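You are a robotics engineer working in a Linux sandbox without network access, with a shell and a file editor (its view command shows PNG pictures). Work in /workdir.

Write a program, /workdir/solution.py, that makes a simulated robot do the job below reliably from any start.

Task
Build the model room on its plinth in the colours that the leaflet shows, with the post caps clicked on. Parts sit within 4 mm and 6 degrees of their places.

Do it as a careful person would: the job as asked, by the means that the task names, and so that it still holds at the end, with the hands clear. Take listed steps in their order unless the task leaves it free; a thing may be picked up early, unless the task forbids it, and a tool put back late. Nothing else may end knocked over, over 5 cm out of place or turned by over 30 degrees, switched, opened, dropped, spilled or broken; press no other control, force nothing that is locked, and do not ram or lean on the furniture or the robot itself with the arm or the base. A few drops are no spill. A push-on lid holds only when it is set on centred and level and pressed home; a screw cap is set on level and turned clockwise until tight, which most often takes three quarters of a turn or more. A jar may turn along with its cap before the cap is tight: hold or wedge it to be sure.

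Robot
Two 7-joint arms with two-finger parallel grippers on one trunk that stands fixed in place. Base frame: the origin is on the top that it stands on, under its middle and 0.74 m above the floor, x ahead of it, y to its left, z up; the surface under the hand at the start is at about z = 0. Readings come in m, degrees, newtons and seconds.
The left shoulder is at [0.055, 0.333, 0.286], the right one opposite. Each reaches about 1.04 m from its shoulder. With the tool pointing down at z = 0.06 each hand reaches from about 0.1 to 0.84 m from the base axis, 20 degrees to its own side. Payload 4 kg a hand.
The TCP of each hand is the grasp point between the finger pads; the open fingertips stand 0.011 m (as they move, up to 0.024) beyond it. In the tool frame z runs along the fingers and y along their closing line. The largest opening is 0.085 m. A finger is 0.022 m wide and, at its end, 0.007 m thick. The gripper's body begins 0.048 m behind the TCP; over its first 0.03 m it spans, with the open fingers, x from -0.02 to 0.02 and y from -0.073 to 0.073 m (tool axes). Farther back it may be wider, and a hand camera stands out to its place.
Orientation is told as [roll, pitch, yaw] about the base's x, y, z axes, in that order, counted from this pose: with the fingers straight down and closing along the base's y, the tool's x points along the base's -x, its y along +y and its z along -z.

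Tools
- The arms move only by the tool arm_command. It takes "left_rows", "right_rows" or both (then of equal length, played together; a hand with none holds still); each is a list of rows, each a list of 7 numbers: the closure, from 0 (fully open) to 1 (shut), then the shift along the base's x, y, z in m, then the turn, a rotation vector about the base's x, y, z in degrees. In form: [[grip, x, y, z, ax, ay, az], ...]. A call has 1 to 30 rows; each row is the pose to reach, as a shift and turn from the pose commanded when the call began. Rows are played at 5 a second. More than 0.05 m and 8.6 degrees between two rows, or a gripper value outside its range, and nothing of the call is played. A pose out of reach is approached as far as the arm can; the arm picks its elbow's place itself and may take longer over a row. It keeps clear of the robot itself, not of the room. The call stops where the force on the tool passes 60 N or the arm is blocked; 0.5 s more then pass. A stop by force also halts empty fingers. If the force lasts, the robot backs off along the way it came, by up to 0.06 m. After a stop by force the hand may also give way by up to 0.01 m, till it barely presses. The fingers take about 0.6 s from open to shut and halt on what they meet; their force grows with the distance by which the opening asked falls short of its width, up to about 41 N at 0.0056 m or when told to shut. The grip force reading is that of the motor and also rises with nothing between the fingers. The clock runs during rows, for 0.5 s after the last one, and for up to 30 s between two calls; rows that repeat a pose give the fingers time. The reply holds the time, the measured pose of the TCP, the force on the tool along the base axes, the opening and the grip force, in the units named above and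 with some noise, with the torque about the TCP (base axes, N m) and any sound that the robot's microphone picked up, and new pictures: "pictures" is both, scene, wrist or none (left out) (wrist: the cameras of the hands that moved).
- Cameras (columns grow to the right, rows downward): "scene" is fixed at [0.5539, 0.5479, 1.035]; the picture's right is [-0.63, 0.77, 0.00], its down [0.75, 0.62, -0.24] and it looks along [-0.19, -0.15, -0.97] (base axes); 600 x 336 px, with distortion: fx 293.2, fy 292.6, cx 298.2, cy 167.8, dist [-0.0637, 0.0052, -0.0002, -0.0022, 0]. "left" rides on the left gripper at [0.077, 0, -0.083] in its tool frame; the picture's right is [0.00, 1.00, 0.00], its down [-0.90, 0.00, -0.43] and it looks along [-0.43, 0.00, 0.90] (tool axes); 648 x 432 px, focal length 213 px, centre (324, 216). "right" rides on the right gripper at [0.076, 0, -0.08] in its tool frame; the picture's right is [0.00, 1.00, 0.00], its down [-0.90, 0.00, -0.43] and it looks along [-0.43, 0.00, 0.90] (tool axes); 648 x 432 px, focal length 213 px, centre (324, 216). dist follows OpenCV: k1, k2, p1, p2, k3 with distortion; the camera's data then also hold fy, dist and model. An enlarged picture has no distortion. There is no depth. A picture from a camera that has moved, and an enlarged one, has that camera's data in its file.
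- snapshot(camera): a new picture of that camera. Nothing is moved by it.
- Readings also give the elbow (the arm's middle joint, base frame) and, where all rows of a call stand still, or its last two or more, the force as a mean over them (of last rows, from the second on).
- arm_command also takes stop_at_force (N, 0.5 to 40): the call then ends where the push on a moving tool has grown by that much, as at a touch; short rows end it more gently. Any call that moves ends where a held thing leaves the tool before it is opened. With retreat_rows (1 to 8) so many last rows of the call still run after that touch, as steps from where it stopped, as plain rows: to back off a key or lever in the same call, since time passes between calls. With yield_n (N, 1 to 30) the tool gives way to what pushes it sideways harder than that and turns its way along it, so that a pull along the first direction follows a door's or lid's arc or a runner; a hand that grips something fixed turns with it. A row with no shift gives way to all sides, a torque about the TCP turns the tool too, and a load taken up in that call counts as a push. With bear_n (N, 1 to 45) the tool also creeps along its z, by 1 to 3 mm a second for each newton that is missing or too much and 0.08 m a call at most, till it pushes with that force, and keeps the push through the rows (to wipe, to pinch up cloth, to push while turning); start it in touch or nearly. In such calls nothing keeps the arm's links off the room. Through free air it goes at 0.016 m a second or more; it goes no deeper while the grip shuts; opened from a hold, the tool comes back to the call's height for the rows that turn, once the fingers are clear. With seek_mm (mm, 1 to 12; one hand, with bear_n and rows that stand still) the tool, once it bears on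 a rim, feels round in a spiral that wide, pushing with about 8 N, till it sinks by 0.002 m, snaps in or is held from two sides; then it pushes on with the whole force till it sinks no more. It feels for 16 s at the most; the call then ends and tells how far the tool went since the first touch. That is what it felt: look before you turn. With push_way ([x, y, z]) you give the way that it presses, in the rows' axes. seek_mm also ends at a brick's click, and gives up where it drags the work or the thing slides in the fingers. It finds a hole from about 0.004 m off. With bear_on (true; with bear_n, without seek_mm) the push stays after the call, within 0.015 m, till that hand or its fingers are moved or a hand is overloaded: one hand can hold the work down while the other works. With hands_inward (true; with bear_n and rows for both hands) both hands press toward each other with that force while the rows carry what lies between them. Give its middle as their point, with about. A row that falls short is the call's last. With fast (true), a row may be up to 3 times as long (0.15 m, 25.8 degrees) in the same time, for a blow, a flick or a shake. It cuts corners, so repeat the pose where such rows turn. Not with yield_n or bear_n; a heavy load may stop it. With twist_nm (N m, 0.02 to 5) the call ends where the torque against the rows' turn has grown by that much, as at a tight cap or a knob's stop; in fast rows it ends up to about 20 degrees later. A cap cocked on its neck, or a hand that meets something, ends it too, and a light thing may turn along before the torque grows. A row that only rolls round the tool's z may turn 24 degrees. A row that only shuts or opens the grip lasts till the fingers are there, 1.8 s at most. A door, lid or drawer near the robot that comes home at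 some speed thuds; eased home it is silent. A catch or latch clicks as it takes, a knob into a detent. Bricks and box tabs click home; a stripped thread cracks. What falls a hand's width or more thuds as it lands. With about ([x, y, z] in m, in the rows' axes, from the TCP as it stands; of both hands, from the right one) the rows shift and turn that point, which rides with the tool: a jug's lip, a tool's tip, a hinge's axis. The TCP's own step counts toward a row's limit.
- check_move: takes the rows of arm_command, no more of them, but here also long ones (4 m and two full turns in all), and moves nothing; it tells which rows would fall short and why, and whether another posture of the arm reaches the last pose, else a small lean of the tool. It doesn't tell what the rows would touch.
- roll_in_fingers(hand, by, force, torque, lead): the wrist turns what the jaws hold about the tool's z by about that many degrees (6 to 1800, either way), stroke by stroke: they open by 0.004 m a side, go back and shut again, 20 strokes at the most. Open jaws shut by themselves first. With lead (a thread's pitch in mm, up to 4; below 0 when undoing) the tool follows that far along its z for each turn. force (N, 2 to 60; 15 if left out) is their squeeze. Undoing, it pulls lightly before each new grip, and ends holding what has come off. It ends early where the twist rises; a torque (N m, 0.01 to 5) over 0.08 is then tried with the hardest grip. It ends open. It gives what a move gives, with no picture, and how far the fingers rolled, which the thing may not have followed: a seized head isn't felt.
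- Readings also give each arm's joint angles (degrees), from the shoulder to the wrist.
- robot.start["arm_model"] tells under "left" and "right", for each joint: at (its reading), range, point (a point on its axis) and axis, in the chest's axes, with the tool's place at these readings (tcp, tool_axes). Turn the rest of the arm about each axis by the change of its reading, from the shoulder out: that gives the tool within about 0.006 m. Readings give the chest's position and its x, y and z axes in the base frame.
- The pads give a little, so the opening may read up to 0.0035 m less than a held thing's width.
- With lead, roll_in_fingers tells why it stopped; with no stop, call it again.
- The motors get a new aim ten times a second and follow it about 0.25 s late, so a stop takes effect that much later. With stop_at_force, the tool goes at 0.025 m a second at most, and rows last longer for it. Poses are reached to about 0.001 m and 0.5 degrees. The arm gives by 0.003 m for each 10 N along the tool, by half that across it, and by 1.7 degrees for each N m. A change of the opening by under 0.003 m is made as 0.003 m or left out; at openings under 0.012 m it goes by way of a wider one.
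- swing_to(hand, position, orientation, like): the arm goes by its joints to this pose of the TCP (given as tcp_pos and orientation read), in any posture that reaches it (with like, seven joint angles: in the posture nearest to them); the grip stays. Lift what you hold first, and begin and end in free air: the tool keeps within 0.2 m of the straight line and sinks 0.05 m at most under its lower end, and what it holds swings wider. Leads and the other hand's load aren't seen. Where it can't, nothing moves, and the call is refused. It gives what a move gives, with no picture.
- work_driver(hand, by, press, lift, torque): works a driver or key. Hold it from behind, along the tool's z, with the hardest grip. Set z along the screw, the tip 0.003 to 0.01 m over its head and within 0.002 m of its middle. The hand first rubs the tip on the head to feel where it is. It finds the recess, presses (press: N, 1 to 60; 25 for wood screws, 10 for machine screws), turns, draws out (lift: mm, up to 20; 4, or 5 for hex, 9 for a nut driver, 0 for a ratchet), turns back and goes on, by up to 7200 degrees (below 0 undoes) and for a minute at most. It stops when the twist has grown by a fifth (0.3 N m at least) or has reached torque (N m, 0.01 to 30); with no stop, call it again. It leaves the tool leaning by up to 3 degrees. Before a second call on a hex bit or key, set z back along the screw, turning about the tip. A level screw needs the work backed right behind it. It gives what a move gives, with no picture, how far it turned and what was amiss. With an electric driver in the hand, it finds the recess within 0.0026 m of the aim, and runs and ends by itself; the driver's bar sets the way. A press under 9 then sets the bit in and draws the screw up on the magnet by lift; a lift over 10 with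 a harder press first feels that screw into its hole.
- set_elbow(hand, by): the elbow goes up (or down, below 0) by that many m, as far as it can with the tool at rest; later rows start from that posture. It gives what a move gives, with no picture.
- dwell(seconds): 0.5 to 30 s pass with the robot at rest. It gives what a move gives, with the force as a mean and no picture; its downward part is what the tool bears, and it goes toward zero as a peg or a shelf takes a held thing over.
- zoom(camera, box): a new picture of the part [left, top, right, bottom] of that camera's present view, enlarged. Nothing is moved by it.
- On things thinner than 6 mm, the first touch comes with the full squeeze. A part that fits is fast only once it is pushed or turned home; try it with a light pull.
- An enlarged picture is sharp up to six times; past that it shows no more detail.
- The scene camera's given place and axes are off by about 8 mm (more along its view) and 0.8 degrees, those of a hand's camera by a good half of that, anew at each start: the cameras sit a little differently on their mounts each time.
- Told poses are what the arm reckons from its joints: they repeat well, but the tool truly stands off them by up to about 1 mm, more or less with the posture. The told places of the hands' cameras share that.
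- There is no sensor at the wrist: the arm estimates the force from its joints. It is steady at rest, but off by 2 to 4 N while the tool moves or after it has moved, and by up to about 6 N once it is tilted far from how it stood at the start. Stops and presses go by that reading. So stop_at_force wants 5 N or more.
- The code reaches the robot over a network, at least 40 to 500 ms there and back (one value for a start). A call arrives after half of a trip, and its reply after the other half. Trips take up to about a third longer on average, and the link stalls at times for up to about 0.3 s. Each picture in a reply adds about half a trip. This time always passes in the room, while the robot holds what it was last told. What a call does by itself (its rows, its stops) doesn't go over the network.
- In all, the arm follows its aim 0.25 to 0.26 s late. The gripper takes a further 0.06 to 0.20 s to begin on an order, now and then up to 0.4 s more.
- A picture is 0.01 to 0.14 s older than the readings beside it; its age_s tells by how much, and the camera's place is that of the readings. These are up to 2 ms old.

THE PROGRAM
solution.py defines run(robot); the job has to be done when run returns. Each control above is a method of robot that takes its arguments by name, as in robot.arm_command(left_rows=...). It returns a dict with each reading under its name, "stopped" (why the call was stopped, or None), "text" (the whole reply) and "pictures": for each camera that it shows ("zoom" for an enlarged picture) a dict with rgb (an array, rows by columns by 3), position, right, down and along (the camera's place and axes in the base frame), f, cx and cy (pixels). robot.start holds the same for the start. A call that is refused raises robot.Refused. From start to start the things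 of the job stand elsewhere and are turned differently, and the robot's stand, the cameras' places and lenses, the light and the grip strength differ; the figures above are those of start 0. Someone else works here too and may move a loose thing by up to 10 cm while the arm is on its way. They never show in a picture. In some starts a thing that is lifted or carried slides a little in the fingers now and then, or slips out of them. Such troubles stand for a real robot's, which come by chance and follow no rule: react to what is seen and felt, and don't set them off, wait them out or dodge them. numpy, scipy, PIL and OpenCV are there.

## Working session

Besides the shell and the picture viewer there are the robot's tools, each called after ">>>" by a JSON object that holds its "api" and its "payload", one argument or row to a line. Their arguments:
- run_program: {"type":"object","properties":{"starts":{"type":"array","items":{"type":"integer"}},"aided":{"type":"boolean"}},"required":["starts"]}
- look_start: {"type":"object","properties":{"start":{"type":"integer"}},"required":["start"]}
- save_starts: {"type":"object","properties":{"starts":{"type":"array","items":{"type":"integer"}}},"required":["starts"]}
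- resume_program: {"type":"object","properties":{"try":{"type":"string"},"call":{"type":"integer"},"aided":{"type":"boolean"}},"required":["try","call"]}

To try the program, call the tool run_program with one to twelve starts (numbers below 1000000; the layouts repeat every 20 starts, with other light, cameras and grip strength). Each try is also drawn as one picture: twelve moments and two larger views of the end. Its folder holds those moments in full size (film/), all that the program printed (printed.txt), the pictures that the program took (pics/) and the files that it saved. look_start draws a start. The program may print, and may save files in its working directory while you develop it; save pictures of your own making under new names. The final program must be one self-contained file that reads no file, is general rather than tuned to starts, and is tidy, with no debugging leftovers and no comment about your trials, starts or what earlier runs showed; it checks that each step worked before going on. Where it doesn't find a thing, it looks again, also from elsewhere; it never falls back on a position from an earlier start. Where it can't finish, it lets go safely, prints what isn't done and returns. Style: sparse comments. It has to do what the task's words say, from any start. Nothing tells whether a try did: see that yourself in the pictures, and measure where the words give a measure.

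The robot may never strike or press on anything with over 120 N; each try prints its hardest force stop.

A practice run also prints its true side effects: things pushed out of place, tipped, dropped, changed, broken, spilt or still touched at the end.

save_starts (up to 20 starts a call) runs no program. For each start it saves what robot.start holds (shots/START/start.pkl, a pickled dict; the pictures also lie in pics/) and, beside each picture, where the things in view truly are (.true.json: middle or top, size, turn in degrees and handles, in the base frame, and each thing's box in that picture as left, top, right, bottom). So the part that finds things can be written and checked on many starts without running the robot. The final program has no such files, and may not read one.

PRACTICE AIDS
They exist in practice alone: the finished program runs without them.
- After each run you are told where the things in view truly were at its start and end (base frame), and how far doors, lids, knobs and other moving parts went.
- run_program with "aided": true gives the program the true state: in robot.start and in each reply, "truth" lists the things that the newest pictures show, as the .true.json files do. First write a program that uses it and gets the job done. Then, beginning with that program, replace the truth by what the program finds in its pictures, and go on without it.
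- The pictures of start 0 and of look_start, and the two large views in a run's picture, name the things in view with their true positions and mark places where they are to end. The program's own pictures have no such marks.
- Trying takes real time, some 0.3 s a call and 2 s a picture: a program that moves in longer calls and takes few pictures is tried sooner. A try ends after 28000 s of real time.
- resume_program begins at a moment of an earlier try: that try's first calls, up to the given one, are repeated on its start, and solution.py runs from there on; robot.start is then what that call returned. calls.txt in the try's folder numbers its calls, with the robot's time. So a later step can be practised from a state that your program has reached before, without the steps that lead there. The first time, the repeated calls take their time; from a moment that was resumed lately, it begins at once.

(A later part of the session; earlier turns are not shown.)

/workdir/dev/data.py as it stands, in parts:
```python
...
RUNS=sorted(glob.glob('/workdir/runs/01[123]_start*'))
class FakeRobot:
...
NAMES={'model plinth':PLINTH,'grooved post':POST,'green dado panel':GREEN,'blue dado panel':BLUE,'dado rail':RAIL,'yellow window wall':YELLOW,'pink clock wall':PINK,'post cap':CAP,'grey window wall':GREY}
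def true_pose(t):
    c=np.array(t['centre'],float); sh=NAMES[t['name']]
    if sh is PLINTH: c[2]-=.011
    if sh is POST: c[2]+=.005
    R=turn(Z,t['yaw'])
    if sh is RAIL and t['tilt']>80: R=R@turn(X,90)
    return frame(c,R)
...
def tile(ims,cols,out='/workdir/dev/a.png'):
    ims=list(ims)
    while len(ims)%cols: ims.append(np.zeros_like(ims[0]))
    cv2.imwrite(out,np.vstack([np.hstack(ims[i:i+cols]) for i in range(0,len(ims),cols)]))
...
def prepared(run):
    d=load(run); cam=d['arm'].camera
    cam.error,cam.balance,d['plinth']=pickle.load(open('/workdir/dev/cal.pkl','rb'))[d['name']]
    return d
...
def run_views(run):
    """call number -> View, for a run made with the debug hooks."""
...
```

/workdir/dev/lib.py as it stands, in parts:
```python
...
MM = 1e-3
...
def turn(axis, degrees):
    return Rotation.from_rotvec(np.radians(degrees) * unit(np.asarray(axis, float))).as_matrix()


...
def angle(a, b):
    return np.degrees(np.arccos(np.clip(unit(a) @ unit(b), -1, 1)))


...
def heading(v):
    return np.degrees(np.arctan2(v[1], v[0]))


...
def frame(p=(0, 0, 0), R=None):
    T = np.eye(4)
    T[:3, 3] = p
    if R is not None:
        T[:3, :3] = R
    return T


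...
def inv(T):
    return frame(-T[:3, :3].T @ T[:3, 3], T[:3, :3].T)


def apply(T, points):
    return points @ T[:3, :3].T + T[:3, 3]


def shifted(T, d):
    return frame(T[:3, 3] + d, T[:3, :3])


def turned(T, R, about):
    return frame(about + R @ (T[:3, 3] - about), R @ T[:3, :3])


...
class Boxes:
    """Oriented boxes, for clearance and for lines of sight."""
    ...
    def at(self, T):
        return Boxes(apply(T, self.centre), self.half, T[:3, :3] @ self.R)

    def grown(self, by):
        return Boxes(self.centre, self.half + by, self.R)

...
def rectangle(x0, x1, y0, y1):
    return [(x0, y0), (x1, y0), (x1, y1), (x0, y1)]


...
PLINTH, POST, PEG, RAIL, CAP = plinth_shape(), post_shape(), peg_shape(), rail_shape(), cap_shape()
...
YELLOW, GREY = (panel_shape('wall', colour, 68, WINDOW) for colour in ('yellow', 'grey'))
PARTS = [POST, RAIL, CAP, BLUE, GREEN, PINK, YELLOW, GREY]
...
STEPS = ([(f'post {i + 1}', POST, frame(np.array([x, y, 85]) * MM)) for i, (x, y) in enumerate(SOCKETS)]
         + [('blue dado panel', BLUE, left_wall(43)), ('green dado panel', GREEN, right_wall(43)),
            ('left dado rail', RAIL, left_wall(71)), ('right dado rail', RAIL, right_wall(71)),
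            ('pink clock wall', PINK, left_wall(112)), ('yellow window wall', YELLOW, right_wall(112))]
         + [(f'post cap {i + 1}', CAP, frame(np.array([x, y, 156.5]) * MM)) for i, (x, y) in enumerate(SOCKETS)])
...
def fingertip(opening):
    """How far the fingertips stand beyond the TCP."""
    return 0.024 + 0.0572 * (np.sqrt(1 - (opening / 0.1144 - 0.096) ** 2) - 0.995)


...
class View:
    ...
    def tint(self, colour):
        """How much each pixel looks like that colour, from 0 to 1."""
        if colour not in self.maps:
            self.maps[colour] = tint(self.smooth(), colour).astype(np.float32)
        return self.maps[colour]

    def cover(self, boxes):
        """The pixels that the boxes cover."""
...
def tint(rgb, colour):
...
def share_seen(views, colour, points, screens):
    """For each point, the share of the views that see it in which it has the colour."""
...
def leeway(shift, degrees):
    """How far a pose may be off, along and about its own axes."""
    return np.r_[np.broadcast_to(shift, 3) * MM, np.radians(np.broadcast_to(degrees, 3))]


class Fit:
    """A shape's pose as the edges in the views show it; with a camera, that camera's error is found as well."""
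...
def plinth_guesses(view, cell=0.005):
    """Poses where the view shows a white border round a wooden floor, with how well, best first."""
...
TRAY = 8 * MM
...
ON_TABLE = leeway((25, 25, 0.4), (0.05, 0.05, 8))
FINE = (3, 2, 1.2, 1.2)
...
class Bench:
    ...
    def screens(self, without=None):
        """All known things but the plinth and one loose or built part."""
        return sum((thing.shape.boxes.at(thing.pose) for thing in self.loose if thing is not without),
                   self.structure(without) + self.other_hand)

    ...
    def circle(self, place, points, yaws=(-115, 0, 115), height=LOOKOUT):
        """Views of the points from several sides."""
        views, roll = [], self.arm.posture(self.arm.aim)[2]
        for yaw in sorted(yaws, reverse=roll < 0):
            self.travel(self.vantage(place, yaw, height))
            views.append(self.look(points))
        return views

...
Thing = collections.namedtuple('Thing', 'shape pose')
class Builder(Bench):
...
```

>>> {"api": "run_program", "payload": {
  "starts": [16],
  "aided": true
}}

```text
start 16: the program ran to its end; ended at 888 s after 481 calls; force stops 0; side effects: model wall yellow is still touched; picture: runs/019_start16/film.png
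truly, at the start (base frame, m): model plinth middle [0.29, 0.358, 0.011], turned -177.0 degrees; grooved post middle [0.28, 0.536, 0.085], turned 90.0 degrees; grooved post middle [0.28, 0.59, 0.085], turned 90.0 degrees; grooved post middle [0.28, 0.644, 0.085], turned 90.0 degrees; green dado panel middle [0.396, 0.062, 0.029], turned 86.0 degrees; blue dado panel middle [0.44, 0.059, 0.029], turned 86.0 degrees; dado rail middle [0.395, 0.59, 0.015], turned 90.0 degrees; dado rail middle [0.48, 0.616, 0.006], turned 97.0 degrees; yellow window wall middle [0.265, 0.07, 0.042], turned 86.0 degrees; pink clock wall middle [0.353, 0.065, 0.042], turned 86.0 degrees; post cap middle [0.366, 0.479, 0.01], turned 9.0 degrees; post cap middle [0.338, 0.556, 0.017], turned 94.0 degrees; post cap middle [0.47, 0.506, 0.013], turned 4.0 degrees; post rack middle [0.355, 0.59, 0.014], turned 90.0 degrees; grey window wall middle [0.309, 0.068, 0.042], turned 86.0 degrees; wall panel rack middle [0.353, 0.065, 0.01], turned 86.0 degrees
truly, at the end (base frame, m): model plinth middle [0.388, 0.311, 0.011], turned -150.0 degrees; grooved post middle [0.486, 0.285, 0.08], turned 120.0 degrees; grooved post middle [0.361, 0.213, 0.08], turned 30.0 degrees; grooved post middle [0.415, 0.41, 0.08], turned -60.0 degrees; green dado panel middle [0.425, 0.249, 0.043], turned -150.0 degrees; blue dado panel middle [0.451, 0.347, 0.043], turned 120.0 degrees; dado rail middle [0.451, 0.347, 0.071], turned 120.0 degrees; dado rail middle [0.424, 0.249, 0.071], turned -150.0 degrees; yellow window wall middle [0.36, 0.301, 0.277], turned 90.0 degrees; pink clock wall middle [0.45, 0.347, 0.112], turned -60.0 degrees; post cap middle [0.366, 0.479, 0.01], turned 9.0 degrees; post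 cap middle [0.338, 0.556, 0.017], turned 94.0 degrees; post cap middle [0.469, 0.506, 0.012], turned 4.0 degrees; dose collar middle [0.23, -0.255, 0.007], turned 90.0 degrees; plunger knob middle [0.227, -0.18, 0.013], turned 90.0 degrees; barrel cap middle [0.16, -0.22, 0.009], turned 90.0 degrees
green dado panel: the part slipped out of the fingers
right dado rail: the hand has no room to take the rail
right dado rail: the hand has no room to take the rail
right dado rail: the hand has no room to take the rail
yellow window wall: the plinth was not found again
yellow window wall: the plinth was not found again
yellow window wall: the plinth was not found again
yellow window wall: the plinth was not found again
yellow window wall: the plinth was not found again
yellow window wall: the plinth was not found again
```

```bash
cd /workdir && grep -v "^   .*cap/\|^   .*post/\|^   .*wall/\|measure_pegs\|inspect ->" runs/019_start16/log.txt | cut -c1-210 | head -120
```

```text
[26]  sweep -> cap/go1.13(469,506) cap/go1.10(338,556) rail/wh1.02(395,590) wall/pi1.02(352,65) post/wh1.02(280,536) wall/ye1.00(263,70) post/wh0.95(280,590) post/wh0.95(280,644) dado/bl0.94(440,59) cap/go0.93(
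[26] set_up -> left plinth(289.9,357.9,0.0)y-177.4 true(290,358,0)y-177t0 cam(-4.0,3.5,3.7)(-0.25,-0.09,0.28)
[26] drag (357.8,326.1,46.1) pitch0 by(52.5,-24.6,0.0)
[31] find_plinth 
[33] find_plinth -> (338.2,337.0,0.0) true(338,337,0)y-178t0
[33] do =========== post 1 t=75 cpu=25
[39]  pick post/whi q0.99 s0.78 n210 (280.0,535.8,90.1)y89.5t0.0 true(280,536,90)y90t0 grip(0,0,44) pitch0 cost0.0 open38
[44]  pick -> w0.022
[48]  measure_hold -> post/whi q0.86 s0.70 n102 (411.6,267.2,123.5)y91.7t0.3 true(412,267,123)y92t0 hold(0.3,0.2,43.4)(0.3,-0.0,0.2)
[53]   measure_hold -> post/whi q0.79 s0.63 n93 (412.0,271.7,103.0)y91.7t0.1 true(413,271,103)y92t0 hold(0.5,0.6,43.7)(0.2,0.1,0.2)
[55]    > arm l bear=12 seek=3 (413.4,268.2,128.8) F (-2.9,-0.6,0.6) w 0.022 it sank and bears again, or is held from two sides; the commanded pose 
[55]  plant -> True tcp(413.4,268.2,128.8) seat(412.5,268.4,128.4) () true(413,268,85)y92t1
[63]  find_in_place -> off(-0.2,-0.4,0.8)t0.2 seat(412.0,267.3,85.1) true(413,268,85)y92t0
[63] do =========== post 2 t=129 cpu=29
[69]  pick post/whi q0.98 s0.77 n290 (279.9,589.8,90.7)y-0.1t0.0 true(280,590,90)y90t0 grip(-0,0,44) pitch5 cost0.4 open38
[74]  pick -> w0.022
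[78]  measure_hold -> post/whi q0.88 s0.72 n108 (267.9,262.5,123.1)y-178.5t0.2 true(268,262,122)y1t0 hold(3.3,-0.3,43.1)(0.1,4.7,-0.2)
[83]   measure_hold -> post/whi q0.90 s0.73 n87 (263.5,263.0,103.0)y-178.3t0.1 true(264,263,103)y2t0 hold(3.1,0.1,44.1)(0.1,4.9,-0.2)
[85]  plant -> True tcp(268.2,265.4,128.6) seat(268.6,263.5,129.2) () true(268,264,85)y1t1
[93]  find_in_place -> off(-0.3,-0.0,0.9)t0.2 seat(268.2,263.1,84.9) true(268,263,85)y2t0
[93] do =========== post 3 t=201 cpu=34
[99]  pick post/whi q1.02 s0.81 n277 (279.9,643.8,90.5)y0.1t0.0 true(280,644,90)y90t0 grip(0,0,44) pitch0 cost0.0 open38
[104]  pick -> w0.022
[109]  measure_hold -> post/whi q0.90 s0.74 n100 (407.4,411.9,122.6)y91.5t0.1 true(408,412,122)y-89t0 hold(-0.1,-0.0,44.1)(0.1,-0.0,0.1)
[114]   measure_hold -> post/whi q0.91 s0.73 n91 (408.1,415.5,103.0)y91.5t0.3 true(409,415,103)y-89t0 hold(0.2,0.4,44.2)(-0.0,0.0,0.1)
[116]    > arm l bear=12 seek=3 (409.2,411.0,129.4) F (-2.4,-0.3,0.9) w 0.022 it sank and bears again, or is held from two sides; the commanded pose 
[116]  plant -> True tcp(409.2,411.0,129.4) seat(408.3,411.7,129.1) () true(409,411,85)y-88t1
[124]  find_in_place -> off(-0.2,0.2,0.4)t0.1 seat(407.7,411.3,85.1) true(408,411,85)y-88t0
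[124] do =========== blue dado panel t=256 cpu=38
       dado/gre q0.95 s0.81 n217 (396.2,61.9,28.8)y86.3t0.0 true(396,62,29)y86t0
       dado/blu q1.10 s0.93 n228 (439.9,58.8,29.4)y-93.7t0.0 true(440,59,29)y86t0
[131]  pick dado/blu q1.10 s0.93 n228 (439.9,58.8,29.4)y-93.7t0.0 true(440,59,29)y86t0 grip(0,0,20) pitch0 cost1.2 open22
[136]  pick -> w0.0059
[140]  measure_hold -> dado/blu q1.11 s0.86 n36 (409.4,342.8,188.5)y91.9t0.6 true(410,343,189)y92t0 hold(-0.5,0.4,21.0)(-0.1,-0.5,-0.0)
[143]  measure_hold -> dado/blu q1.13 s0.86 n36 (410.1,339.6,189.2)y91.4t0.3 true(411,339,190)y91t1 hold(-0.6,0.6,21.6)(-0.1,-0.6,0.0)
[152]  slide_in -> True tcp(410.8,338.7,88.2) seat(410.6,339.0,64.6) (0.024,) true(411,339,68)y92t1
[160]  find_in_place -> off(-0.6,0.6,-0.6)t1.1 seat(409.9,339.3,43.0) true(411,339,43)y92t0
[166]  press_home -> -0.3 clicks0 true(411,339,43)y92t0
[166] do =========== green dado panel t=323 cpu=44
       dado/gre q1.01 s0.84 n247 (395.9,61.8,28.8)y86.2t0.0 true(396,62,29)y86t0
[173]  pick dado/gre q1.01 s0.84 n247 (395.9,61.8,28.8)y86.2t0.0 true(396,62,29)y86t0 grip(0,0,35) pitch0 cost3.9 open14
[178]  pick -> w0.0059
[179]  !! do Dropped('the part slipped out of the fingers')
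[181] do =========== green dado panel t=352 cpu=48
       dado/gre q1.01 s0.85 n255 (395.9,61.9,28.6)y-94.1t0.0 true(396,62,29)y86t0
[187]  pick dado/gre q1.01 s0.85 n255 (395.9,61.9,28.6)y-94.1t0.0 true(396,62,29)y86t0 grip(0,0,35) pitch0 cost3.9 open14
[193]  pick -> w0.0059
[197]  measure_hold -> dado/gre q1.15 s0.90 n54 (339.5,265.1,188.5)y-178.3t0.3 true(340,265,189)y-178t0 hold(-0.1,0.1,35.0)(0.0,0.3,0.0)
[207]  slide_in -> True tcp(340.0,266.0,86.1) seat(340.2,265.6,78.3) (0.008,) true(340,266,52)y-178t1
[215]  find_in_place -> off(0.4,-0.3,0.1)t0.8 seat(340.2,265.3,43.1) true(340,266,43)y-178t0
[221]  press_home -> -0.5 clicks0 true(340,266,43)y-178t0
[221] do =========== left dado rail t=421 cpu=52
       rail/whi q1.08 s0.89 n351 (394.7,589.7,14.9)y90.0t0.0 true(395,590,15)y90t0
       rail/whi q0.96 s0.72 n255 (480.2,615.7,5.3)y-83.0t90.0 true(480,616,6)y97t90
[228]  pick rail/whi q1.08 s0.89 n351 (394.7,589.7,14.9)y90.0t0.0 true(395,590,15)y90t0 grip(0,0,19) pitch0 cost0.3 open28
[233]  pick -> w0.0121
[237]  measure_hold -> rail/whi q0.95 s0.80 n123 (410.1,339.4,174.4)y-88.2t0.6 true(410,339,175)y92t1 hold(0.3,0.3,21.0)(0.1,-0.2,-0.1)
[248]  slide_in -> True tcp(409.8,338.4,91.8) seat(409.5,338.9,92.2) (0,) true(410,338,71)y92t0
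[256]  find_in_place -> off(0.5,-0.2,0.1)t0.6 seat(410.2,339.3,71.0) true(410,338,71)y92t0
[256] do =========== right dado rail t=478 cpu=57
       rail/whi q0.99 s0.81 n338 (480.3,615.4,5.8)y-82.9t90.0 true(480,616,6)y97t90
[263]  !! do Trouble('the hand has no room to take the rail')
[265] do =========== right dado rail t=499 cpu=62
       rail/whi q1.01 s0.83 n338 (480.2,615.5,5.9)y97.1t90.0 true(480,616,6)y97t90
[271]  !! do Trouble('the hand has no room to take the rail')
[273] do =========== right dado rail t=515 cpu=66
       rail/whi q1.01 s0.82 n338 (480.2,615.5,6.1)y97.1t90.0 true(480,616,6)y97t90
[279]  !! do Trouble('the hand has no room to take the rail')
[281] do =========== right dado rail t=531 cpu=70
       rail/whi q1.01 s0.82 n338 (480.2,615.6,6.3)y97.1t90.0 true(480,616,6)y97t90
[287]  pick rail/whi q1.01 s0.82 n338 (480.2,615.6,6.3)y97.1t90.0 true(480,616,6)y97t90 grip(-45,-21,0) pitch90 cost2.9 open30
[293]  pick -> w0.014
[294]  hand_over 
[299]   measure_hold -> rail/whi q0.90 s0.76 n75 (379.6,165.0,279.2)y-90.0t90.0 true(380,164,279)y-90t90 hold(44.9,0.2,21.8)(-0.2,127.4,126.9)
[304]  hand_over -> w0.0281 0.0121
[304]  take_back 
[305]   pick (380.2,164.6,279.9) true(380,164,280)y-90t180 grip(0,0,19) pitch0 cost0.3 open28
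[311]   pick -> w0.0121
[312]  take_back -> w0.0121 0.032
[318]  measure_hold -> rail/whi q0.97 s0.78 n123 (340.1,263.6,174.6)y-178.5t1.3 true(341,264,176)y-179t179 hold(-0.7,-0.1,19.1)(-0.2,1.3,-0.2)
[329]  slide_in -> True tcp(341.5,265.3,89.3) seat(341.1,265.2,90.2) (0,) true(341,265,71)y-178t180
[337]  find_in_place -> off(-0.3,-0.3,0.4)t3.3 seat(340.1,265.3,71.1) true(341,265,71)y-178t180
[337] do =========== pink clock wall t=638 cpu=76
[343]  pick wall/pin q1.05 s0.79 n393 (352.1,64.6,42.6)y86.2t0.0 true(352,65,42)y86t0 grip(0,0,28) pitch0 cost0.6 open22
[349]  pick -> w0.0059
[354]  measure_hold -> wall/pin q1.09 s0.93 n104 (410.0,339.4,198.1)y-88.3t0.1 true(410,339,201)y-88t0 hold(-0.4,-0.6,32.2)(0.1,0.3,0.1)
[365]  slide_in -> True tcp(410.4,339.5,140.7) seat(410.4,339.7,144.3) (0,) true(411,339,112)y-88t0
[373]  find_in_place -> off(-0.1,0.1,0.2)t0.4 seat(410.0,339.3,112.1) true(410,339,112)y-88t0
[373] do =========== yellow window wall t=699 cpu=80
[379]  pick wall/yel q1.03 s0.77 n384 (264.5,70.7,42.8)y-93.7t0.0 true(265,71,42)y86t0 grip(-26,0,28) pitch10 cost1.6 open22
[384]  pick -> w0.0059
[388]  measure_hold -> wall/yel q0.63 s0.63 n80 (337.0,267.9,198.9)y-178.3t9.2 true(362,269,168)y-179t22 hold(-20.7,0.4,37.4)(-0.3,1.1,-0.2)
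[391]  measure_hold -> wall/yel q0.67 s0.67 n76 (339.1,266.2,201.6)y-178.8t0.2 true(369,267,177)y-179t32 hold(-20.8,0.9,38.0)(-0.4,1.3,-0.1)
[395]  slide_in -> False tcp(359.7,266.7,212.4) seat(362.0,266.4,150.1) (0,) true(385,267,153)y-179t57
[399]  measure_hold -> wall/yel q0.42 s0.63 n76 (340.9,264.7,199.5)y-178.4t0.3 true(387,267,181)y-179t56 hold(-20.2,1.9,41.6)(-0.4,1.5,0.0)
[402]  measure_hold -> wall/yel q0.44 s0.58 n75 (350.1,258.5,201.6)y-173.8t0.6 true(395,264,183)y-174t55 hold(-19.8,1.3,41.4)(-0.2,1.1,0.0)
[405]  slide_in -> False tcp(368.1,261.6,220.2) seat(369.7,261.8,153.2) (0.016,) true(398,264,163)y-174t64
[409]  measure_hold -> wall/yel q0.39 s0.58 n80 (349.5,259.3,203.5)y-174.0t0.7 true(394,264,184)y-174t57 hold(-19.4,1.0,40.0)(0.0,1.8,0.2)
[414]  slide_in -> False tcp(368.2,260.6,207.6) seat(370.0,260.6,151.6) (0,) true(401,264,152)y-174t70
[418]  measure_hold -> wall/yel q0.66 s0.64 n78 (349.9,259.4,203.2)y-173.4t0.4 true(398,265,187)y-172t69 hold(-18.7,0.4,38.7)(0.3,1.5,0.1)
[418]  find_plinth 
[425]   !! find_plinth Trouble('the plinth was not found again')
[426] do =========== yellow window wall t=776 cpu=92
[429]  measure_hold -> wall/yel q0.66 s0.64 n74 (349.7,257.5,202.7)y-173.3t0.1 true(397,264,186)y-172t69 hold(-18.3,0.8,37.9)(0.3,1.4,0.1)
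[429]  find_plinth 
[436]   !! find_plinth Trouble('the plinth was not found again')
[437] do =========== yellow window wall t=799 cpu=98
[440]  measure_hold -> wall/yel q0.70 s0.68 n74 (349.6,258.7,202.1)y-173.8t0.1 true(397,265,185)y-173t69 hold(-18.4,0.9,37.4)(0.4,1.3,0.1)
[440]  find_plinth 
[447]   !! find_plinth Trouble('the plinth was not found again')
[448] do =========== yellow window wall t=822 cpu=104
[451]  measure_hold -> wall/yel q0.69 s0.67 n73 (349.5,258.4,201.8)y-173.9t0.2 true(397,264,185)y-173t69 hold(-18.4,1.2,37.0)(0.4,1.0,0.1)
[451]  find_plinth 
[458]   !! find_plinth Trouble('the plinth was not found again')
[459] do =========== yellow window wall t=844 cpu=108
[462]  measure_hold -> wall/yel q0.74 s0.72 n74 (349.6,259.2,201.1)y-173.7t0.0 true(397,265,184)y-173t69 hold(-18.5,1.2,37.0)(0.4,1.0,0.0)
[462]  find_plinth 
[469]   !! find_plinth Trouble('the plinth was not found again')
[470] do =========== yellow window wall t=865 cpu=113
[473]  measure_hold -> wall/yel q0.72 s0.69 n72 (349.3,258.3,201.8)y-173.6t0.0 true(397,265,185)y-173t69 hold(-18.7,1.2,37.1)(0.3,0.8,-0.0)
```

View /workdir/runs/019_start16/film.png

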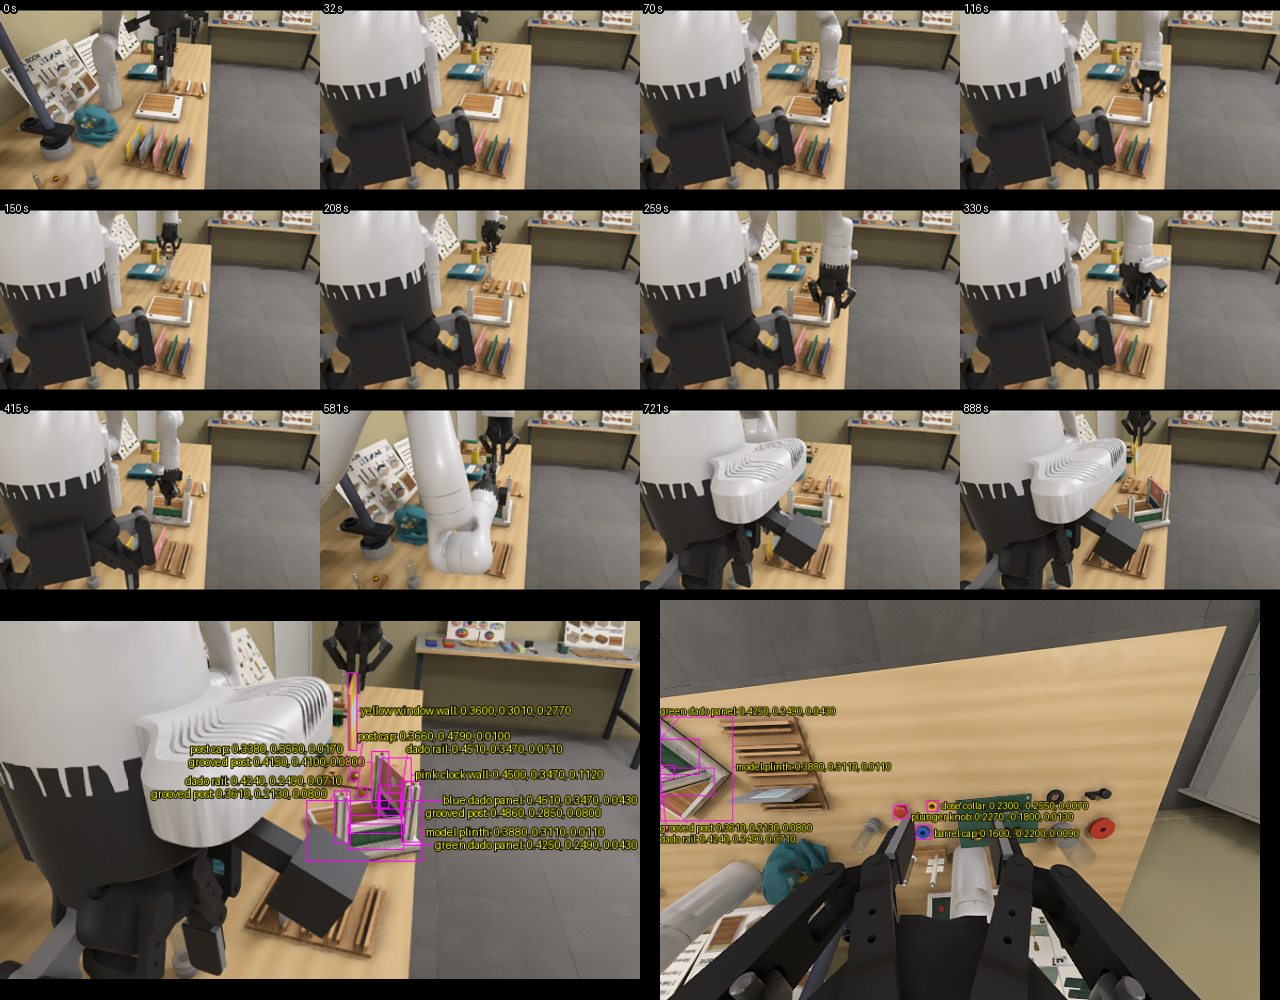

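```bash
cd /workdir/dev
sed -n '/^\[373\] do/,/^\[384\]/p' ../runs/019_start16/log.txt | cut -c1-200; python3 - <<'E'
from data import *
V=run_views('019_start16')
print([n for n in V if 350<n<426])
tile([V[n].rgb[...,::-1] for n in (353,387,390,398,420,422)],2)
E
```

```text
[373] do =========== yellow window wall t=699 cpu=80
[379]  inspect -> 
       wall/yel q1.03 s0.77 n384 (264.5,70.7,42.8)y-93.7t0.0 true(265,71,42)y86t0
       cap/gol q0.66 s0.51 n115 (259.1,17.5,43.5)y-74.7t84.2 true(366,479,10)y9t144
[379]  pick wall/yel q1.03 s0.77 n384 (264.5,70.7,42.8)y-93.7t0.0 true(265,71,42)y86t0 grip(-26,0,28) pitch10 cost1.6 open22
[384]  pick -> w0.0059
[353, 354, 369, 371, 373, 375, 377, 379, 381, 387, 388, 390, 391, 398, 399, 401, 402, 408, 409, 417, 418, 420, 422, 425]
```

View /workdir/dev/a.png

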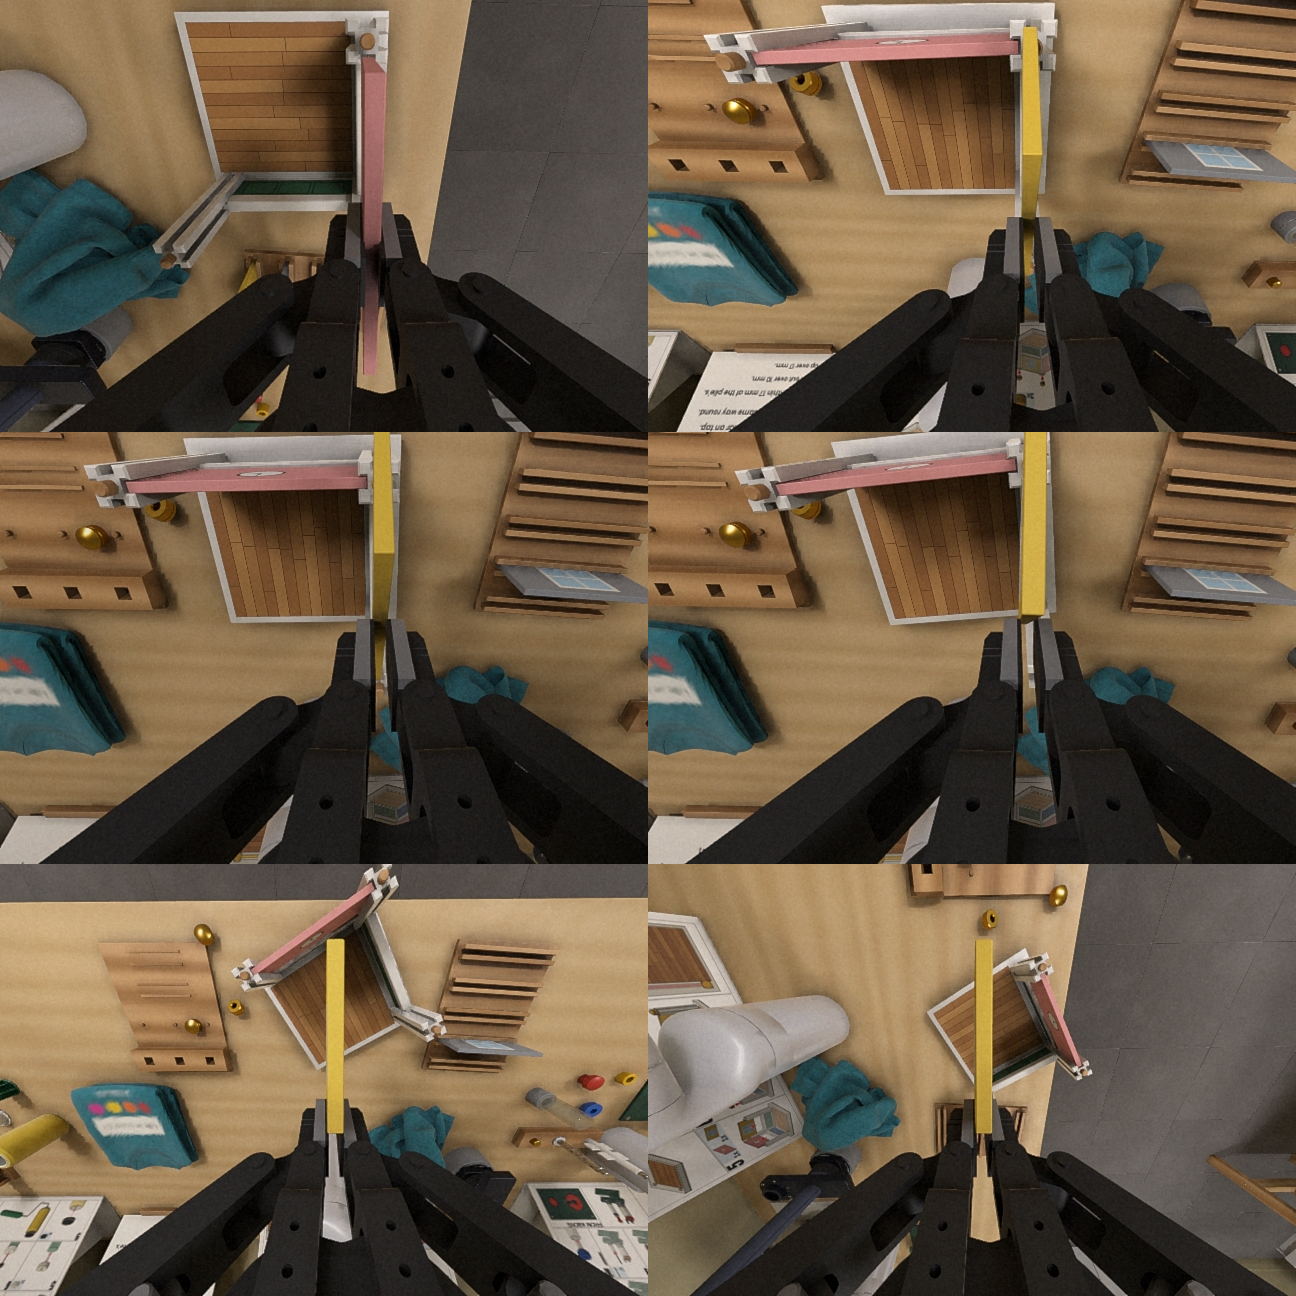

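```bash
cd /workdir/dev && cat > t16.py <<'E'
from data import *
V=run_views('019_start16')
for a in (353,387,390,398,417):
    views=[V[a],V[a+1]]; m=V[a].m; sh=PARTS[m['held'][0]]; tool=m['tool']
    t=[t for t in m['truth'] if NAMES.get(t['name']) is sh][0]
    hold0=V[387].m['held'][1] if a>380 else m['held'][1]
    pose=tool@hold0; tip=apply(tool,fingertip(m['width'])*Z)
    scr=sum((s.boxes.at(m['plinth']@T) for n,s,T in STEPS if n in m['built']),Boxes())
    closing=np.abs(hold0[1,:3])>.7
    spread=leeway(np.where(closing,1,5),np.where(closing,5,.4))
    res=[]; t0=time.time()
    for sw in range(-84,85,12):
        for slid in (0,6):
            start=shifted(turned(pose,turn(tool[:3,1],sw),tip-.012*tool[:3,2]),-slid*MM*Z)
            f=Fit(sh,start,views,spread,scr,(8,5)+FINE)
            # silhouette
            v=views[0]; band=v.cover(Boxes((0,0,0),(.12,.0035,.12)).at(frame(tip,tool[:3,:3]))) 
            free=~v.cover(v.hand.grown(1*MM)); c=v.cover(sh.boxes.at(f.pose)); col=v.tint(sh.colour)>.5
            near=ndimage.binary_dilation(c,iterations=0+3)
            lab,_=ndimage.label(col); keep=np.isin(lab,np.unique(lab[c&col])[np.unique(lab[c&col])>0])
            iou=(c&keep&free).sum()/max(1,((c|keep)&free).sum())
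            res.append((round(f.quality,2),round(f.match,2),f.count,round(iou,2),sw,round(angle(f.pose[:3,2],Z)),np.round((f.pose[:3,3]-t['centre'])*1e3).tolist()))
    print(a,'true tilt',t['tilt'],round(time.time()-t0,1))
    for r in sorted(res,reverse=True)[:4]: print('  ',r)
    print('  iou',max(res,key=lambda r:r[3]))
for n in (420,422,425):
    v=V[n]; m=v.m; t=[t for t in m['truth'] if t['name']=='model plinth'][0]
    print(n,t['centre'],t['yaw'],[(round(s,2),np.round(T[:2,3],3).tolist(),round(heading(T[:3,0]))) for s,T in plinth_guesses(v)[:3]])
    P=true_pose(t); scr=sum((s.boxes.at(P@T) for n,s,T in STEPS if n in m['built']),Boxes())
    f=Fit(PLINTH,P,[v],ON_TABLE,scr,(14,10,7,5)+FINE); print('   from truth',f.score,f.count)
E
python3 t16.py
```

```text
353 true tilt 0 0.4
   (np.float64(1.1), np.float64(1.1), 104, np.float64(0.96), 0, 0, [0.0, -1.0, -4.0])
   (np.float64(1.03), np.float64(1.03), 102, np.float64(0.93), 0, 0, [-0.0, -0.0, 0.0])
   (np.float64(0.95), np.float64(0.95), 108, np.float64(0.91), 12, 6, [0.0, -4.0, -4.0])
   (np.float64(0.95), np.float64(0.95), 105, np.float64(0.89), 12, 6, [0.0, -3.0, -0.0])
  iou (np.float64(1.1), np.float64(1.1), 104, np.float64(0.96), 0, 0, [0.0, -1.0, -4.0])
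387 true tilt 22 0.4
   (np.float64(0.85), np.float64(0.85), 142, np.float64(0.68), 24, 23, [-14.0, -1.0, 20.0])
   (np.float64(0.8), np.float64(0.8), 147, np.float64(0.67), 36, 35, [-12.0, -1.0, 18.0])
   (np.float64(0.77), np.float64(0.77), 138, np.float64(0.63), 36, 35, [-13.0, -1.0, 23.0])
   (np.float64(0.77), np.float64(0.77), 128, np.float64(0.6), 12, 13, [-17.0, -1.0, 25.0])
  iou (np.float64(0.85), np.float64(0.85), 142, np.float64(0.68), 24, 23, [-14.0, -1.0, 20.0])
390 true tilt 32 0.4
   (np.float64(0.85), np.float64(0.85), 135, np.float64(0.71), 24, 32, [-18.0, -1.0, 17.0])
   (np.float64(0.81), np.float64(0.81), 144, np.float64(0.71), 36, 45, [-16.0, -1.0, 15.0])
   (np.float64(0.8), np.float64(0.82), 102, np.float64(0.55), 0, 6, [-25.0, -1.0, 23.0])
   (np.float64(0.78), np.float64(0.78), 138, np.float64(0.68), 36, 44, [-17.0, -1.0, 19.0])
  iou (np.float64(0.85), np.float64(0.85), 135, np.float64(0.71), 24, 32, [-18.0, -1.0, 17.0])
398 true tilt 56 0.4
   (np.float64(0.56), np.float64(0.66), 90, np.float64(0.62), 48, 59, [-24.0, -0.0, 14.0])
   (np.float64(0.49), np.float64(0.65), 110, np.float64(0.48), 84, 95, [-8.0, 0.0, 26.0])
   (np.float64(0.48), np.float64(0.61), 136, np.float64(0.67), 36, 47, [-29.0, -1.0, 15.0])
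   (np.float64(0.47), np.float64(0.65), 78, np.float64(0.55), 60, 69, [-19.0, 0.0, 13.0])
  iou (np.float64(0.44), np.float64(0.56), 138, np.float64(0.68), 36, 44, [-30.0, -1.0, 19.0])
417 true tilt 69 0.4
   (np.float64(0.79), np.float64(0.79), 128, np.float64(0.61), 24, 34, [-41.0, -4.0, 11.0])
   (np.float64(0.79), np.float64(0.79), 122, np.float64(0.62), 24, 32, [-40.0, -4.0, 15.0])
   (np.float64(0.77), np.float64(0.77), 98, np.float64(0.57), 84, 91, [-11.0, -1.0, 10.0])
   (np.float64(0.73), np.float64(0.73), 84, np.float64(0.52), 72, 79, [-17.0, -1.0, 8.0])
  iou (np.float64(0.72), np.float64(0.72), 106, np.float64(0.71), 48, 57, [-26.0, -3.0, 9.0])
420 [0.388, 0.311, 0.011] -150.0 [(0.52, [0.405, 0.605], -90), (0.48, [0.39, 0.045], 168), (0.48, [0.425, 0.31], -162)]
   from truth 0.8324354087406569 213
422 [0.388, 0.311, 0.011] -150.0 [(0.59, [0.0, 0.43], 96), (0.59, [0.005, 0.195], 12), (0.53, [0.435, 0.295], -156)]
   from truth 0.7935962629658857 202
425 [0.388, 0.311, 0.011] -150.0 [(0.54, [0.01, 0.23], 6), (0.53, [0.45, 0.335], -156), (0.52, [0.015, 0.17], 90)]
   from truth 0.7642550819622591 229
```

```bash
cd /workdir/dev && sed -n '/^\[38[0-9]\]/p;/^\[39[0-9]\]/p' ../runs/019_start16/moves.txt | cut -c1-150; cat > t16b.py <<'E'
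from data import *
V=run_views('019_start16'); ims=[]
for a in (387,398,417):
    v=V[a]; m=v.m; sh=YELLOW; tool=m['tool']
    t=[t for t in m['truth'] if NAMES.get(t['name']) is sh][0]; print(t, tool.round(3)[:3].tolist())
    im=np.full((432,432,3),255,np.uint8); px=lambda p:(int(216+p[0]*1500),int(170+p[2]*1500))
    for s,c in ((1,(0,0,255)),(-1,(255,0,0))):
        P=inv(tool)@true_pose(t)@frame(R=turn(Y,s*t['tilt']))
        cv2.polylines(im,[np.array([px(apply(P,np.array([x,0,z])*MM)) for x,z in rectangle(-65,65,-34,34)])],True,c)
    cv2.rectangle(im,px((-.011,0,-.0135)),px((.011,0,.024)),(0,0,0)); cv2.circle(im,px((.077,0,-.083)),4,(0,0,0))
    ims.append(im)
tile(ims,3)
E
python3 t16b.py
```

```text
[380] arm l  (262.9,45.2,114.2) F (-0.9,1.5,0.8) w 0.022  
[382] arm l  (262.4,45.1,114.4) F (-2.0,1.9,0.2) w 0.022  
[383] arm l stop=7 (262.3,44.9,71.2) F (0.5,2.3,1.3) w 0.022  
[384] arm l  (262.3,45.0,71.2) F (0.7,2.5,1.5) w 0.0059  
[385] arm l  (262.3,44.9,99.2) F (-1.7,0.8,-0.7) w 0.0059  
[386] arm l  (364.0,268.9,232.0) F (-6.9,0.5,6.3) w 0.0059  
[389] arm l  (360.7,267.3,239.2) F (-0.4,0.7,0.1) w 0.0059  
[392] arm l  (362.1,267.5,235.9) F (-1.2,0.6,-0.7) w 0.0059  
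[393] arm l stop=9 (362.2,266.4,232.1) F (-0.2,1.6,2.4) w 0.0059  
[394] arm l stop=9 (359.8,266.9,215.9) F (-5.2,0.7,5.6) w 0.0059  
[395] arm l stop=9 (359.7,266.7,212.4) F (-8.3,1.0,12.0) w 0.0059  
[396] arm l  (361.9,267.0,236.2) F (-2.1,0.1,-0.5) w 0.0059  
[397] arm l  (362.0,267.0,240.7) F (-1.6,-0.5,-1.0) w 0.0059  
{'name': 'yellow window wall', 'centre': [0.362, 0.269, 0.168], 'size': [0.13, 0.006, 0.068], 'yaw': -179.0, 'tilt': 22, 'foot_top_z': [0.112, 0.225]} [[0.984, 0.026, -0.179, 0.364], [0.026, -1.0, -0.003, 0.269], [-0.179, -0.002, -0.984, 0.232]]
{'name': 'yellow window wall', 'centre': [0.387, 0.267, 0.181], 'size': [0.13, 0.006, 0.068], 'yaw': -179.0, 'tilt': 56, 'foot_top_z': [0.108, 0.254]} [[0.999, 0.028, -0.021, 0.362], [0.028, -1.0, 0.005, 0.267], [-0.021, -0.005, -1.0, 0.241]]
{'name': 'yellow window wall', 'centre': [0.398, 0.265, 0.187], 'size': [0.13, 0.006, 0.068], 'yaw': -172.0, 'tilt': 69, 'foot_top_z': [0.114, 0.26]} [[0.993, 0.117, -0.031, 0.37], [0.117, -0.993, -0.004, 0.262], [-0.031, -0.0, -1.0, 0.241]]
```

View /workdir/dev/a.png

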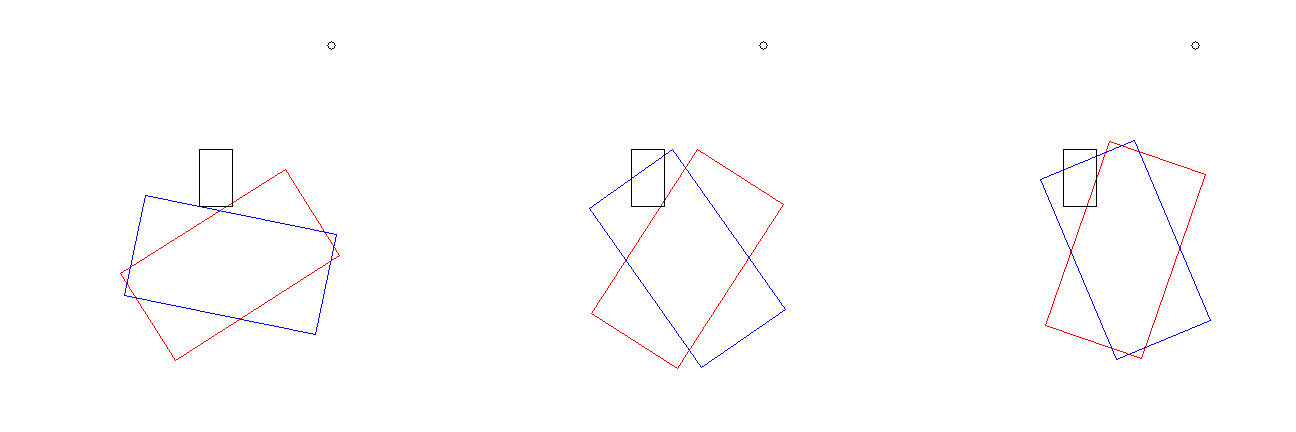

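```bash
cd /workdir/dev && cat > t17.py <<'E'
from data import *
V=run_views('019_start16'); views=[V[n] for n in V if 256<n<=263]; print(len(views))
d=prepared([r for r in RUNS if r.endswith('start216')][0]); r=FakeRobot(); r.start=d['start']; b=Builder(r)
m=views[0].m; b.plinth=m['plinth']; b.built={n:(s,T) for n,s,T in STEPS if n in m['built']}
th=Thing(RAIL,frame((.4803,.6154,.0058),turn(Z,-82.9)@turn(X,90))); b.loose=[th]
place=th.pose[:3,3]; ticks = np.arange(-0.1, 0.1, 2 * MM)
cells = np.array([(x, y, TRAY) for x in ticks for y in ticks]) + place * (1, 1, 0)
s=share_seen(views, 'tray', cells, b.screens()).reshape(100,100)
im=cv2.resize((np.dstack([s>.6,s,s])*255).astype(np.uint8),None,fx=4.32,fy=4.32,interpolation=cv2.INTER_NEAREST)
cv2.polylines(im,[np.array([(np.array(apply(th.pose,np.array([x,0,z])*MM)-place)[1::-1]+.1)/.002*4.32 for x,z in rectangle(-65,65,-7,7)]).astype(int)],True,(0,0,255))
cv2.imwrite('a.png',np.hstack([im,views[1].rgb[...,::-1]]))
E
python3 t17.py
```

```text
3
```

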